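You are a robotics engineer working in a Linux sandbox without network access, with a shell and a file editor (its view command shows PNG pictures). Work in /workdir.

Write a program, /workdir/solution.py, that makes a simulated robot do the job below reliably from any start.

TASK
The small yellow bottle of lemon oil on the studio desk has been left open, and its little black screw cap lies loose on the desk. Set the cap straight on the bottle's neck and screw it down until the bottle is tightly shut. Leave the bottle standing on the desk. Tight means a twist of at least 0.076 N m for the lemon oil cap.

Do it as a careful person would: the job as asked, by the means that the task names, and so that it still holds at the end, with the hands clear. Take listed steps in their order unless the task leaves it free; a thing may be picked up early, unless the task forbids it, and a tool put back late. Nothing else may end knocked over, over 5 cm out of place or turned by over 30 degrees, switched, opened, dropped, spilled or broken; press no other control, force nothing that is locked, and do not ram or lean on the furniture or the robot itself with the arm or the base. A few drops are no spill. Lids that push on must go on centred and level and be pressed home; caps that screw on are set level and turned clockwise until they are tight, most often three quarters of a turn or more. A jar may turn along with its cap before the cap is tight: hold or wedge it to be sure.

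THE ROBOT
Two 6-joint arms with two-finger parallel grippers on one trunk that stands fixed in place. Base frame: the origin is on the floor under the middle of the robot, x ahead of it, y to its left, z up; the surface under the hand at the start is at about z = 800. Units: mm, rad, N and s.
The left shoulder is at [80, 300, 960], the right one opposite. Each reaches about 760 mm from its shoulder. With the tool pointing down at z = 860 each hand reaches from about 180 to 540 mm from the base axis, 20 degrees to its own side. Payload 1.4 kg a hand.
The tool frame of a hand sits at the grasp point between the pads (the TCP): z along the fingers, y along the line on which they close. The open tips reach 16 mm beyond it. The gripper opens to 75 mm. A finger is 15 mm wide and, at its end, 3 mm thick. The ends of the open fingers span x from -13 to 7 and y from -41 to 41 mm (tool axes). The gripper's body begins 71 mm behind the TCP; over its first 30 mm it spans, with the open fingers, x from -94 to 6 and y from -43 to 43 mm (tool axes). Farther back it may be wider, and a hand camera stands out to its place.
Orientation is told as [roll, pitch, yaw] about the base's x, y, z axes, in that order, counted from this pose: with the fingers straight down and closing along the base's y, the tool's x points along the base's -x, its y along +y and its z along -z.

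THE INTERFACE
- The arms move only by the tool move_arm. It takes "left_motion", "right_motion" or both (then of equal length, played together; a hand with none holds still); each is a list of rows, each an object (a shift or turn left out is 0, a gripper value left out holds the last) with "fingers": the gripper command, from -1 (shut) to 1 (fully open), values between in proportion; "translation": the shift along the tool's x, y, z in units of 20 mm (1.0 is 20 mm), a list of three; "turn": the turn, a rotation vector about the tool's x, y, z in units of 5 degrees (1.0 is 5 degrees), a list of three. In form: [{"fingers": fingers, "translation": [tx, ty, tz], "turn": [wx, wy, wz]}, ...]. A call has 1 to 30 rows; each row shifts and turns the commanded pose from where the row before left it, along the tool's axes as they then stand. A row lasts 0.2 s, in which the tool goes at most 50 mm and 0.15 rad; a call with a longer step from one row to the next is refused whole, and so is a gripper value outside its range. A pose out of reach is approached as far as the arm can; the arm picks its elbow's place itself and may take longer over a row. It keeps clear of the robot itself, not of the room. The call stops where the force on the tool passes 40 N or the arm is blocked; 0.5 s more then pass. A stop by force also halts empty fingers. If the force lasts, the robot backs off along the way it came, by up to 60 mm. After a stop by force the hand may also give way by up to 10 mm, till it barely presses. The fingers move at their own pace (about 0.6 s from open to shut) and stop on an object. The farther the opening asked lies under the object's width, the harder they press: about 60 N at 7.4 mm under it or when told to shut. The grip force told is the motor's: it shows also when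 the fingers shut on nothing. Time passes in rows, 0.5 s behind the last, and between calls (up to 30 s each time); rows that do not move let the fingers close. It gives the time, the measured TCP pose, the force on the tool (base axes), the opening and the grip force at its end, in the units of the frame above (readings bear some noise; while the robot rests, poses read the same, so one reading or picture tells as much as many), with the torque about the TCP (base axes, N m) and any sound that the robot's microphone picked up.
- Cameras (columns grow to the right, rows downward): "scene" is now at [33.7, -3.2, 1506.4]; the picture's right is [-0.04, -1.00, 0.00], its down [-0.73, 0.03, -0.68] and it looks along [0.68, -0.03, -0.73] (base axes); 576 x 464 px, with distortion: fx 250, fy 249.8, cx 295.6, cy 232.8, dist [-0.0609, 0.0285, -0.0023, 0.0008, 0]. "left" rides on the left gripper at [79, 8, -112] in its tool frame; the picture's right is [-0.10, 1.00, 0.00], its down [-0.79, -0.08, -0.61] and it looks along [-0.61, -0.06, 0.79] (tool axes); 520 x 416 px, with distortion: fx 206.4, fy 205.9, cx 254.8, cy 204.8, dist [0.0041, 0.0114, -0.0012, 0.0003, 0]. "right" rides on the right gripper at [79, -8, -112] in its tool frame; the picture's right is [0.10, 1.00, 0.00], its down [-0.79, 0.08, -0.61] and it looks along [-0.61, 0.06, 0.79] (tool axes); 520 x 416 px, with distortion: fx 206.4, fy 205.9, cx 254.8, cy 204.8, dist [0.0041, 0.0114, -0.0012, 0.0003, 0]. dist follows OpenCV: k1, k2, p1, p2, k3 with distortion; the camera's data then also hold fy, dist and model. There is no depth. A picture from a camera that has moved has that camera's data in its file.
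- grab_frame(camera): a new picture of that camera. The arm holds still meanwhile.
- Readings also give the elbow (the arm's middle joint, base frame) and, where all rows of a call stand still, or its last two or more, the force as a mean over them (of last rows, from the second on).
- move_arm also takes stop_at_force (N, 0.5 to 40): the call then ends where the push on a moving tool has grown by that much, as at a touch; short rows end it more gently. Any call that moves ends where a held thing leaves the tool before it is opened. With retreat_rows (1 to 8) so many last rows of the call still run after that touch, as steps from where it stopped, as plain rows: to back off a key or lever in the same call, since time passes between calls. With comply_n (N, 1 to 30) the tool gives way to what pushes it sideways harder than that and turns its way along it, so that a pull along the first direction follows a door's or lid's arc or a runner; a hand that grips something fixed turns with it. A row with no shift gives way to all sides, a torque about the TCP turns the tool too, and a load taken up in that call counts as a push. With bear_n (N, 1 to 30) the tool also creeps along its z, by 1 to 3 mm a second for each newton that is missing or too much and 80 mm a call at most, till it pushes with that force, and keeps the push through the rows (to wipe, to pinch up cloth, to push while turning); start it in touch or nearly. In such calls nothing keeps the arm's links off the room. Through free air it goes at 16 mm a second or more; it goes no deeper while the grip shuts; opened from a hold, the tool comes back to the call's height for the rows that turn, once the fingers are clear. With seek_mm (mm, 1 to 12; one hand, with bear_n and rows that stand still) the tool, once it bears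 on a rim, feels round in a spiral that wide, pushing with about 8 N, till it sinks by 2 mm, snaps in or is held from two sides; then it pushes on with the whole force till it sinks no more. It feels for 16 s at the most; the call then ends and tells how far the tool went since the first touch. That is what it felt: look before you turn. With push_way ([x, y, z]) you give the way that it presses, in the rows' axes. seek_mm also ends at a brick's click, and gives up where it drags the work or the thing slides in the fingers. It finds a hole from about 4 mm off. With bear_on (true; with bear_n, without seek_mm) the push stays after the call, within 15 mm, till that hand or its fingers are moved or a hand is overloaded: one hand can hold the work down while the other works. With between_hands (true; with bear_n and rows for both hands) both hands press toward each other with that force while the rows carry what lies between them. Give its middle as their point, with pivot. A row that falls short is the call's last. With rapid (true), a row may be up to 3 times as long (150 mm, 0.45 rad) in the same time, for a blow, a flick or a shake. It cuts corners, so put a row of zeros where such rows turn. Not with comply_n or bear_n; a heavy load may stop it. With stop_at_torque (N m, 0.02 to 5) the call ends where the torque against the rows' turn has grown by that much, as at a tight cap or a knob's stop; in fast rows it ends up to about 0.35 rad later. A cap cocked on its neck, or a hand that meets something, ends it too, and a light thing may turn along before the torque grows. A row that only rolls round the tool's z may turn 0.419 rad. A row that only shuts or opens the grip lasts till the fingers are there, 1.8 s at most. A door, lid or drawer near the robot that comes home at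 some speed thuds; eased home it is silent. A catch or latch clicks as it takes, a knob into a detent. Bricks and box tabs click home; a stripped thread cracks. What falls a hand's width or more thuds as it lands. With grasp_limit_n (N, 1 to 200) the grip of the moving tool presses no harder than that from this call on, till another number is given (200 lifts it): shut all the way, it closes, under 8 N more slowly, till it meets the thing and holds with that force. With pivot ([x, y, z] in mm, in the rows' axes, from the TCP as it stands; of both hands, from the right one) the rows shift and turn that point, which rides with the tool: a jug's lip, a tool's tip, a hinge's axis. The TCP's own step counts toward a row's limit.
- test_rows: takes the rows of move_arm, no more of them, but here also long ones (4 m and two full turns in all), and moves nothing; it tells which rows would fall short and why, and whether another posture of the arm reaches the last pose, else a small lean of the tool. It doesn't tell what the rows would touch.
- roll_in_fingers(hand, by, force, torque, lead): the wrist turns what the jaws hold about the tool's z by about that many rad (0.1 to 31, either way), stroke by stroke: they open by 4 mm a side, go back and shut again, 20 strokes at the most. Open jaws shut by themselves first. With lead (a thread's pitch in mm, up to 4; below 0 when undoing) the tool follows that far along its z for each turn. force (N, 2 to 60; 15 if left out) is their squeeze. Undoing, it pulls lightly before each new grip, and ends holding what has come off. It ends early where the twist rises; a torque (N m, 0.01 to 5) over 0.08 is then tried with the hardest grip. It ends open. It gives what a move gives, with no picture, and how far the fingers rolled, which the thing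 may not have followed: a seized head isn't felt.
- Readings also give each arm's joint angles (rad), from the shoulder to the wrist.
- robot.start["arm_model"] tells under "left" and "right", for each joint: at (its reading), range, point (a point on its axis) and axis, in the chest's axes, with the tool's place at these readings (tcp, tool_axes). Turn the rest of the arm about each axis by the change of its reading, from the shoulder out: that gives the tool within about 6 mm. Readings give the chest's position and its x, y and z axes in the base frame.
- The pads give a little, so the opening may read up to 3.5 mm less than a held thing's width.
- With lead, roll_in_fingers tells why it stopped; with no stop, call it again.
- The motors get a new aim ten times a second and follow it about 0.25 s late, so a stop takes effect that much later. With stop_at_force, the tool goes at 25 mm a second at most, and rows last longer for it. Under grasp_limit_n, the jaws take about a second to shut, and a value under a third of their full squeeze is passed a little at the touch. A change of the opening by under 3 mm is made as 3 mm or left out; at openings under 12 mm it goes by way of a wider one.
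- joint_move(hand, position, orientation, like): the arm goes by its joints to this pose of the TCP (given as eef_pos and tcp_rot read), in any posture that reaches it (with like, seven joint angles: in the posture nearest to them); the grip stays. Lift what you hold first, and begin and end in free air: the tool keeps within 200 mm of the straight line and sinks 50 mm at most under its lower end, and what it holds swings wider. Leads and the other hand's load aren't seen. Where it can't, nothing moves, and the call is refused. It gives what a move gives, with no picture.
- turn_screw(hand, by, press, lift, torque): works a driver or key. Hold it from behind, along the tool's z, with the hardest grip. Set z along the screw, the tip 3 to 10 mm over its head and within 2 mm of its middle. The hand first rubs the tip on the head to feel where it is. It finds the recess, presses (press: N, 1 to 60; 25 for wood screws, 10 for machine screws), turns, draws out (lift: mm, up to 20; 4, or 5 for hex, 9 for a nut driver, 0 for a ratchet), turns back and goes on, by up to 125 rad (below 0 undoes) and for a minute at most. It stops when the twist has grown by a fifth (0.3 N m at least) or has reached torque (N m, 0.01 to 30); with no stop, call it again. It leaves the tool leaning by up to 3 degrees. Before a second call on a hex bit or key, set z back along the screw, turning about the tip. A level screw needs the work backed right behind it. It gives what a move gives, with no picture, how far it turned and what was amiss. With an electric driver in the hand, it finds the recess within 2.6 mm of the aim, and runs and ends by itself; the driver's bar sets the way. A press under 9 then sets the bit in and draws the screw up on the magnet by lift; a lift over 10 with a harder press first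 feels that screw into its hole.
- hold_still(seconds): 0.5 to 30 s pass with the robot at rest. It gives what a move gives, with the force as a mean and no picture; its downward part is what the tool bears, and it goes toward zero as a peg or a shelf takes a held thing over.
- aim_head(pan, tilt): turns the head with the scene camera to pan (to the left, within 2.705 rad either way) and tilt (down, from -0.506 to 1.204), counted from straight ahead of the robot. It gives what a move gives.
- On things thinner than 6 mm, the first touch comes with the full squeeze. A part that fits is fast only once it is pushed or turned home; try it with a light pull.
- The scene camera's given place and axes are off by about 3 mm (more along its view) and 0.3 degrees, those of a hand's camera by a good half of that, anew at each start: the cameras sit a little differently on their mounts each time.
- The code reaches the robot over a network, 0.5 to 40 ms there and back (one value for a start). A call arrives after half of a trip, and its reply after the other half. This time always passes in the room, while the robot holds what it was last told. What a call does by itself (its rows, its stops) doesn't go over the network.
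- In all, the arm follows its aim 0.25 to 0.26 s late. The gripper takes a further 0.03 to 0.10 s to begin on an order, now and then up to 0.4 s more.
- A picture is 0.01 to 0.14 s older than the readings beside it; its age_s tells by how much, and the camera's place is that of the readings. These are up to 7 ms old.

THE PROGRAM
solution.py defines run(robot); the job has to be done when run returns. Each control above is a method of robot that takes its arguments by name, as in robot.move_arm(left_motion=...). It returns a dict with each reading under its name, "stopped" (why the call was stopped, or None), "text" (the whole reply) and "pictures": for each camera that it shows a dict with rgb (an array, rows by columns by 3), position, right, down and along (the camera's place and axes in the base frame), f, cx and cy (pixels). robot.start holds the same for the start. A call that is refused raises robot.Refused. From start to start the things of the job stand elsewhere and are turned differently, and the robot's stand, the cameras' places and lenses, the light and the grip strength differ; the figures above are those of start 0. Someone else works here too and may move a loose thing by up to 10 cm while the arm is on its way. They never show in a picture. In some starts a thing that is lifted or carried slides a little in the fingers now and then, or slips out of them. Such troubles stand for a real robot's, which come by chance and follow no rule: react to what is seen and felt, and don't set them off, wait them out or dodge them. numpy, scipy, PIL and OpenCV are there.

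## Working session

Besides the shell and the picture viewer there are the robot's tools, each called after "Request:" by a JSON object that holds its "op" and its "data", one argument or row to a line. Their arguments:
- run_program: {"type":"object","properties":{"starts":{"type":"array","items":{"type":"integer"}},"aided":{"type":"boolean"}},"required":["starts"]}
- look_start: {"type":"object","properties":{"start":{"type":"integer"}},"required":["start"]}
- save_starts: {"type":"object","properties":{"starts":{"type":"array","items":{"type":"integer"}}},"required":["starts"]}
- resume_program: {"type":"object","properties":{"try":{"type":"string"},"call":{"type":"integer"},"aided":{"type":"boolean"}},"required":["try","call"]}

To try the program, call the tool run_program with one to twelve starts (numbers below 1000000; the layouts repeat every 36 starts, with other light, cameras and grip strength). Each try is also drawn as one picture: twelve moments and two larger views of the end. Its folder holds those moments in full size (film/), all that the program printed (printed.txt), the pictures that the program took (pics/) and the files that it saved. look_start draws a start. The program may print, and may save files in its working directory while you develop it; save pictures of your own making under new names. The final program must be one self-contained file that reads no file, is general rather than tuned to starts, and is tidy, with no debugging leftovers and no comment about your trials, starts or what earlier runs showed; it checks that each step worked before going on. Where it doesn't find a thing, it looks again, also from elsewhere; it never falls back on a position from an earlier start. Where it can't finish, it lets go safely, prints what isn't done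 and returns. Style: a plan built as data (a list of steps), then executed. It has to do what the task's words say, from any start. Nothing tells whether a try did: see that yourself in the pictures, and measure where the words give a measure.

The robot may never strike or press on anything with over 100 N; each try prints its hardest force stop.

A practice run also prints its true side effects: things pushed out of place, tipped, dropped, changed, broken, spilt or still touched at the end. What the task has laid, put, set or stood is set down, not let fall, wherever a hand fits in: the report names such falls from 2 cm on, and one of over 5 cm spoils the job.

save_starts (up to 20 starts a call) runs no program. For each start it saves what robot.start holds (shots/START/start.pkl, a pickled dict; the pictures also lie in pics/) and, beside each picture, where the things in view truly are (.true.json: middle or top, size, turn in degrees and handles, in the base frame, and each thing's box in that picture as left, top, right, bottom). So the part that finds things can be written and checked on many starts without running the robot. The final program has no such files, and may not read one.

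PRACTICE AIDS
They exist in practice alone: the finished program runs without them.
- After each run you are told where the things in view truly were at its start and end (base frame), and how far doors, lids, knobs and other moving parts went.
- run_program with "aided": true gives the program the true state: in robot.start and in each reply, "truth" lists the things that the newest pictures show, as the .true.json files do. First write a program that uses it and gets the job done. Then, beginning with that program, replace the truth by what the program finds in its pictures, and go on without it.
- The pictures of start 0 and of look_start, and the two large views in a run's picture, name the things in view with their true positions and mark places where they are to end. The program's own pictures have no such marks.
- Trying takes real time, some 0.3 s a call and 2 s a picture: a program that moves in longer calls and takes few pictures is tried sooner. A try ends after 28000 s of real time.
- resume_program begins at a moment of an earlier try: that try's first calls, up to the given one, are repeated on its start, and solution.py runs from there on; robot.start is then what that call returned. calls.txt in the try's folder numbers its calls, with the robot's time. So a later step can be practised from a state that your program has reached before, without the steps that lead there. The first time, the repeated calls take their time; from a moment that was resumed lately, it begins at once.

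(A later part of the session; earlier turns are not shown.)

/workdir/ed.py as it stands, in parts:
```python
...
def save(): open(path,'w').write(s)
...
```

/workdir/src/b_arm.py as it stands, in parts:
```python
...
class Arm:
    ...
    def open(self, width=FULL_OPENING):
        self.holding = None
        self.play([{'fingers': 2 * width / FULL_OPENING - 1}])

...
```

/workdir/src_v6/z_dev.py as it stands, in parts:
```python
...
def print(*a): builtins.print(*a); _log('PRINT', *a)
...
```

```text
truly, at the end (base frame, mm): lemon oil bottle middle [605.0, -65.0, 852.0], turned -112.0 degrees; headphones middle [521.0, 295.0, 842.0], turned -70.0 degrees; microphone boom middle [515.0, -405.0, 1027.0], turned to -0.0 degrees (shut -5.0, open 45.0); left control key middle [367.0, 186.0, 678.0], slid to -0.0 (shut 0.0, open 2.0); right arrow key middle [367.0, -141.0, 678.0], slid to -0.0 (shut 0.0, open 2.0); left shift key middle [391.0, 185.0, 678.0], slid to -0.0 (shut 0.0, open 2.0); left alt key middle [367.0, 157.0, 678.0], slid to -0.0 (shut 0.0, open 2.0); down arrow key middle [367.0, -122.0, 678.0], slid to -0.0 (shut 0.0, open 2.0); z key middle [391.0, 160.0, 678.0], slid to -0.0 (shut 0.0, open 2.0); function key middle [367.0, 132.0, 678.0], slid to -0.0 (shut 0.0, open 2.0); up arrow key middle [387.0, -122.0, 678.0], slid to -0.0 (shut 0.0, open 2.0); left arrow key middle [367.0, -102.0, 678.0], slid to -0.0 (shut 0.0, open 2.0); x key middle [391.0, 140.0, 678.0], slid to -0.0 (shut 0.0, open 2.0); c key middle [391.0, 121.0, 678.0], slid to -0.0 (shut 0.0, open 2.0); headphone lead middle [495.0, 473.0, 808.0]; v key middle [391.0, 101.0, 678.0], slid to -0.0 (shut 0.0, open 2.0)
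truly, parts that move: left shift key slides from 0 (shut) to 2 (open) mm: -0 at the start, -0 to -0 on the way, -0 at the end; left control key slides from 0 (shut) to 2 (open) mm: -0 at the start, -0 to -0 on the way, -0 at the end; z key slides from 0 (shut) to 2 (open) mm: -0 at the start, -0 to -0 on the way, -0 at the end; left alt key slides from 0 (shut) to 2 (open) mm: -0 at the start, -0 to -0 on the way, -0 at the end; x key slides from 0 (shut) to 2 (open) mm: -0 at the start, -0 to -0 on the way, -0 at the end; right arrow key slides from 0 (shut) to 2 (open) mm: -0 at the start, -0 to -0 on the way, -0 at the end; function key slides from 0 (shut) to 2 (open) mm: -0 at the start, -0 to -0 on the way, -0 at the end; microphone boom turns from -5 (shut) to 45 (open) degrees: -0 at the start, -0 to -0 on the way, -0 at the end
The bottle stands on the desk, shut with a twist of 0.19 N m.

start 212: the program ran to its end; ended at 453 s after 548 calls; force stops 0; side effects: none; picture: runs/051_start212/film.png
truly, at the start (base frame, mm): lemon oil bottle middle [505.0, -158.0, 852.0], turned -15.0 degrees; headphones middle [471.0, 295.0, 842.0], turned -70.0 degrees; headphone lead middle [445.0, 473.0, 808.0]; microphone boom middle [465.0, -405.0, 1027.0], turned to -0.0 degrees (shut -5.0, open 45.0); left control key middle [317.0, 186.0, 678.0], slid to -0.0 (shut 0.0, open 2.0); left alt key middle [317.0, 157.0, 678.0], slid to -0.0 (shut 0.0, open 2.0); right arrow key middle [317.0, -141.0, 678.0], slid to -0.0 (shut 0.0, open 2.0); function key middle [317.0, 132.0, 678.0], slid to -0.0 (shut 0.0, open 2.0); down arrow key middle [317.0, -122.0, 678.0], slid to -0.0 (shut 0.0, open 2.0); left arrow key middle [317.0, -102.0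, 678.0], slid to -0.0 (shut 0.0, open 2.0); gate pedal footswitch middle [616.0, -242.0, 847.0], slid to -0.0 (shut 0.0, open 4.0); space bar middle [317.0, 60.0, 678.0], slid to -0.0 (shut 0.0, open 2.0); lemon oil cap middle [480.0, 40.0, 811.0], turned -90.0 degrees; right control key middle [317.0, -46.0, 678.0], slid to -0.0 (shut 0.0, open 2.0); right alt key middle [317.0, -16.0, 678.0], slid to -0.0 (shut 0.0, open 2.0); gate pedal middle [650.0, -245.0, 820.0], turned -95.0 degrees
truly, at the end (base frame, mm): lemon oil bottle middle [509.0, -148.0, 852.0], turned -114.0 degrees; headphones middle [471.0, 295.0, 842.0], turned -70.0 degrees; microphone boom middle [465.0, -405.0, 1027.0], turned to -0.0 degrees (shut -5.0, open 45.0); lemon oil cap middle [509.0, -148.0, 897.0], turned -52.0 degrees; left control key middle [317.0, 186.0, 678.0], slid to -0.0 (shut 0.0, open 2.0); right arrow key middle [317.0, -141.0, 678.0], slid to -0.0 (shut 0.0, open 2.0); left alt key middle [317.0, 157.0, 678.0], slid to -0.0 (shut 0.0, open 2.0); down arrow key middle [317.0, -122.0, 678.0], slid to -0.0 (shut 0.0, open 2.0); headphone lead middle [445.0, 473.0, 808.0]; function key middle [317.0, 132.0, 678.0], slid to -0.0 (shut 0.0, open 2.0); left arrow key middle [317.0, -102.0, 678.0], slid to -0.0 (shut 0.0, open 2.0); right control key middle [317.0, -46.0, 678.0], slid to -0.0 (shut 0.0, open 2.0); space bar middle [317.0, 60.0, 678.0], slid to -0.0 (shut 0.0, open 2.0); gate pedal footswitch middle [616.0, -242.0, 847.0], slid to -0.0 (shut 0.0, open 4.0); right alt key middle [317.0, -16.0, 678.0], slid to -0.0 (shut 0.0, open 2.0); computer keyboard middle [359.0, 20.0, 667.0], turned -90.0 degrees
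truly, parts that move: microphone boom turns from -5 (shut) to 45 (open) degrees: -0 at the start, -0 to -0 on the way, -0 at the end; left control key slides from 0 (shut) to 2 (open) mm: -0 at the start, -0 to -0 on the way, -0 at the end; left alt key slides from 0 (shut) to 2 (open) mm: -0 at the start, -0 to -0 on the way, -0 at the end; right arrow key slides from 0 (shut) to 2 (open) mm: -0 at the start, -0 to -0 on the way, -0 at the end; function key slides from 0 (shut) to 2 (open) mm: -0 at the start, -0 to -0 on the way, -0 at the end; down arrow key slides from 0 (shut) to 2 (open) mm: -0 at the start, -0 to -0 on the way, -0 at the end; left arrow key slides from 0 (shut) to 2 (open) mm: -0 at the start, -0 to -0 on the way, -0 at the end; gate pedal footswitch slides from 0 (shut) to 4 (open) mm: -0 at the start, -0 to -0 on the way, -0 at the end
The bottle stands on the desk, shut with a twist of 0.19 N m.

start 213: the program ran to its end; ended at 437 s after 501 calls; force stops 0; side effects: none; picture: runs/051_start213/film.png
truly, at the start (base frame, mm): lemon oil bottle middle [432.0, 7.0, 852.0], turned -16.0 degrees; headphones middle [471.0, 345.0, 842.0], turned -70.0 degrees; left control key middle [317.0, 236.0, 678.0], slid to -0.0 (shut 0.0, open 2.0); microphone boom middle [465.0, -355.0, 1027.0], turned to -0.0 degrees (shut -5.0, open 45.0); left alt key middle [317.0, 207.0, 678.0], slid to -0.0 (shut 0.0, open 2.0); function key middle [317.0, 182.0, 678.0], slid to -0.0 (shut 0.0, open 2.0); headphone lead middle [445.0, 523.0, 808.0]; space bar middle [317.0, 110.0, 678.0], slid to -0.0 (shut 0.0, open 2.0); lemon oil cap middle [480.0, 90.0, 811.0], turned -90.0 degrees; right arrow key middle [317.0, -91.0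, 678.0], slid to -0.0 (shut 0.0, open 2.0); down arrow key middle [317.0, -72.0, 678.0], slid to -0.0 (shut 0.0, open 2.0); left arrow key middle [317.0, -52.0, 678.0], slid to -0.0 (shut 0.0, open 2.0); computer keyboard middle [359.0, 70.0, 667.0], turned -90.0 degrees; gate pedal footswitch middle [616.0, -192.0, 847.0], slid to -0.0 (shut 0.0, open 4.0); right alt key middle [317.0, 34.0, 678.0], slid to -0.0 (shut 0.0, open 2.0); microphone arm middle [345.0, -629.0, 965.0], turned to -20.0 degrees (shut -20.0, open 80.0)
truly, at the end (base frame, mm): lemon oil bottle middle [431.0, 7.0, 852.0], turned -115.0 degrees; headphones middle [471.0, 345.0, 842.0], turned -70.0 degrees; microphone boom middle [465.0, -355.0, 1027.0], turned to -0.0 degrees (shut -5.0, open 45.0); left control key middle [317.0, 236.0, 678.0], slid to -0.0 (shut 0.0, open 2.0); left alt key middle [317.0, 207.0, 678.0], slid to -0.0 (shut 0.0, open 2.0); lemon oil cap middle [431.0, 7.0, 897.0], turned -43.0 degrees; function key middle [317.0, 182.0, 678.0], slid to -0.0 (shut 0.0, open 2.0); right arrow key middle [317.0, -91.0, 678.0], slid to -0.0 (shut 0.0, open 2.0); space bar middle [317.0, 110.0, 678.0], slid to -0.0 (shut 0.0, open 2.0); down arrow key middle [317.0, -72.0, 678.0], slid to -0.0 (shut 0.0, open 2.0); left arrow key middle [317.0, -52.0, 678.0], slid to -0.0 (shut 0.0, open 2.0); headphone lead middle [445.0, 523.0, 808.0]; computer keyboard middle [359.0, 70.0, 667.0], turned -90.0 degrees; right alt key middle [317.0, 34.0, 678.0], slid to -0.0 (shut 0.0, open 2.0); right control key middle [317.0, 4.0, 678.0], slid to -0.0 (shut 0.0, open 2.0); microphone arm middle [345.0, -629.0, 965.0], turned to -20.0 degrees (shut -20.0, open 80.0)
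truly, parts that move: left control key slides from 0 (shut) to 2 (open) mm: -0 at the start, -0 to -0 on the way, -0 at the end; microphone boom turns from -5 (shut) to 45 (open) degrees: -0 at the start, -0 to -0 on the way, -0 at the end; left alt key slides from 0 (shut) to 2 (open) mm: -0 at the start, -0 to -0 on the way, -0 at the end; function key slides from 0 (shut) to 2 (open) mm: -0 at the start, -0 to -0 on the way, -0 at the end; space bar slides from 0 (shut) to 2 (open) mm: -0 at the start, -0 to -0 on the way, -0 at the end; right arrow key slides from 0 (shut) to 2 (open) mm: -0 at the start, -0 to -0 on the way, -0 at the end; down arrow key slides from 0 (shut) to 2 (open) mm: -0 at the start, -0 to -0 on the way, -0 at the end; left arrow key slides from 0 (shut) to 2 (open) mm: -0 at the start, -0 to -0 on the way, -0 at the end
The bottle stands on the desk, shut with a twist of 0.19 N m.
```

View /workdir/runs/051_start210/film.png

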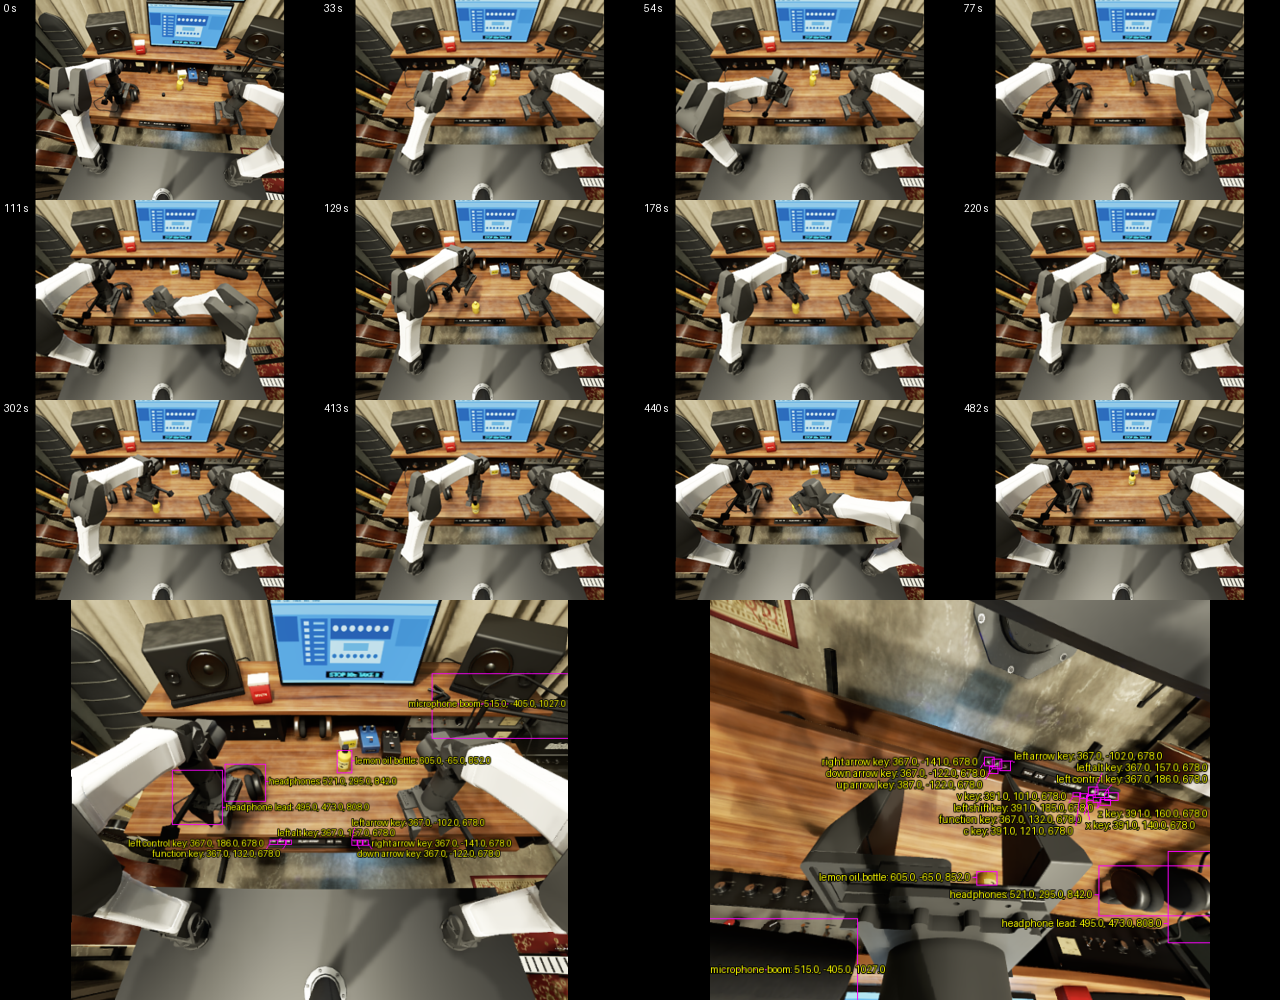

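```bash
cd /workdir; cmp solution.py runs/051_start213/solution.py && echo same; cp solution.py solution_051.py; cat runs/051_*/printed.txt | sort | uniq -c; grep -n "print(\|^import\|^from\|truth\|pickle" solution.py
```

```text
same
      1 The bottle stands on the desk, shut with a twist of 0.15 N m.
      3 The bottle stands on the desk, shut with a twist of 0.17 N m.
      1 The bottle stands on the desk, shut with a twist of 0.18 N m.
      4 The bottle stands on the desk, shut with a twist of 0.19 N m.
      2 The bottle stands on the desk, shut with a twist of 0.22 N m.
      1 The bottle stands on the desk, shut with a twist of 0.25 N m.
8:from collections import namedtuple
10:import cv2
11:import numpy as np
12:from scipy.ndimage import gaussian_filter1d, map_coordinates
13:from scipy.spatial.transform import Rotation
988:        print(f'Could not {step.name}: {trouble}.')
999:            print(f'The bottle stands on the desk, shut with a twist of {job.twist_rise():.2f} N m.')
1006:        print('Not done: the cap is not screwed tight.')
1008:        print('Not done: the bottle is not back in its place.')
```

```bash
cd /workdir; python - <<'E'
from PIL import Image
import glob
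d='runs/051_start210/pics/'
s=sorted(glob.glob(d+'*_scene.png'))[-1]; r=sorted(glob.glob(d+'*_right.png'))[-1]
a=Image.open(s).convert('RGB').crop((260,120,380,240)).resize((420,420),Image.BICUBIC)
b=Image.open(r).convert('RGB').rotate(180).crop((160,140,360,340)).resize((420,420),Image.BICUBIC)
im=Image.new('RGB',(840,420)); im.paste(a,(0,0)); im.paste(b,(420,0)); im.save('pics/o.png'); print(s,r)
E
```

```text
runs/051_start210/pics/650_scene.png runs/051_start210/pics/615_right.png
```

View /workdir/pics/o.png

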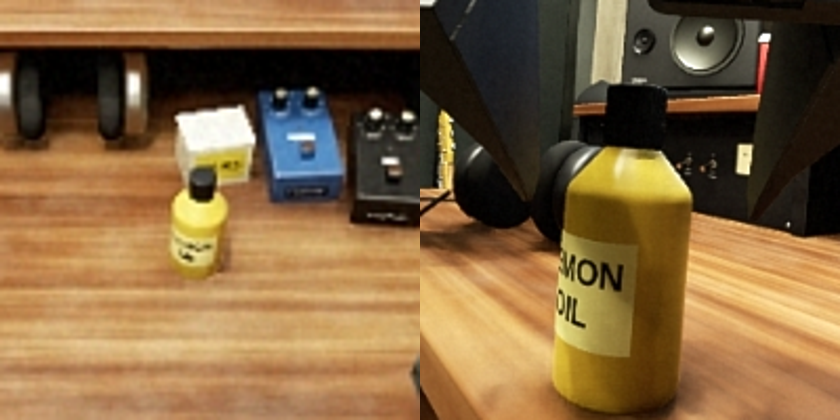

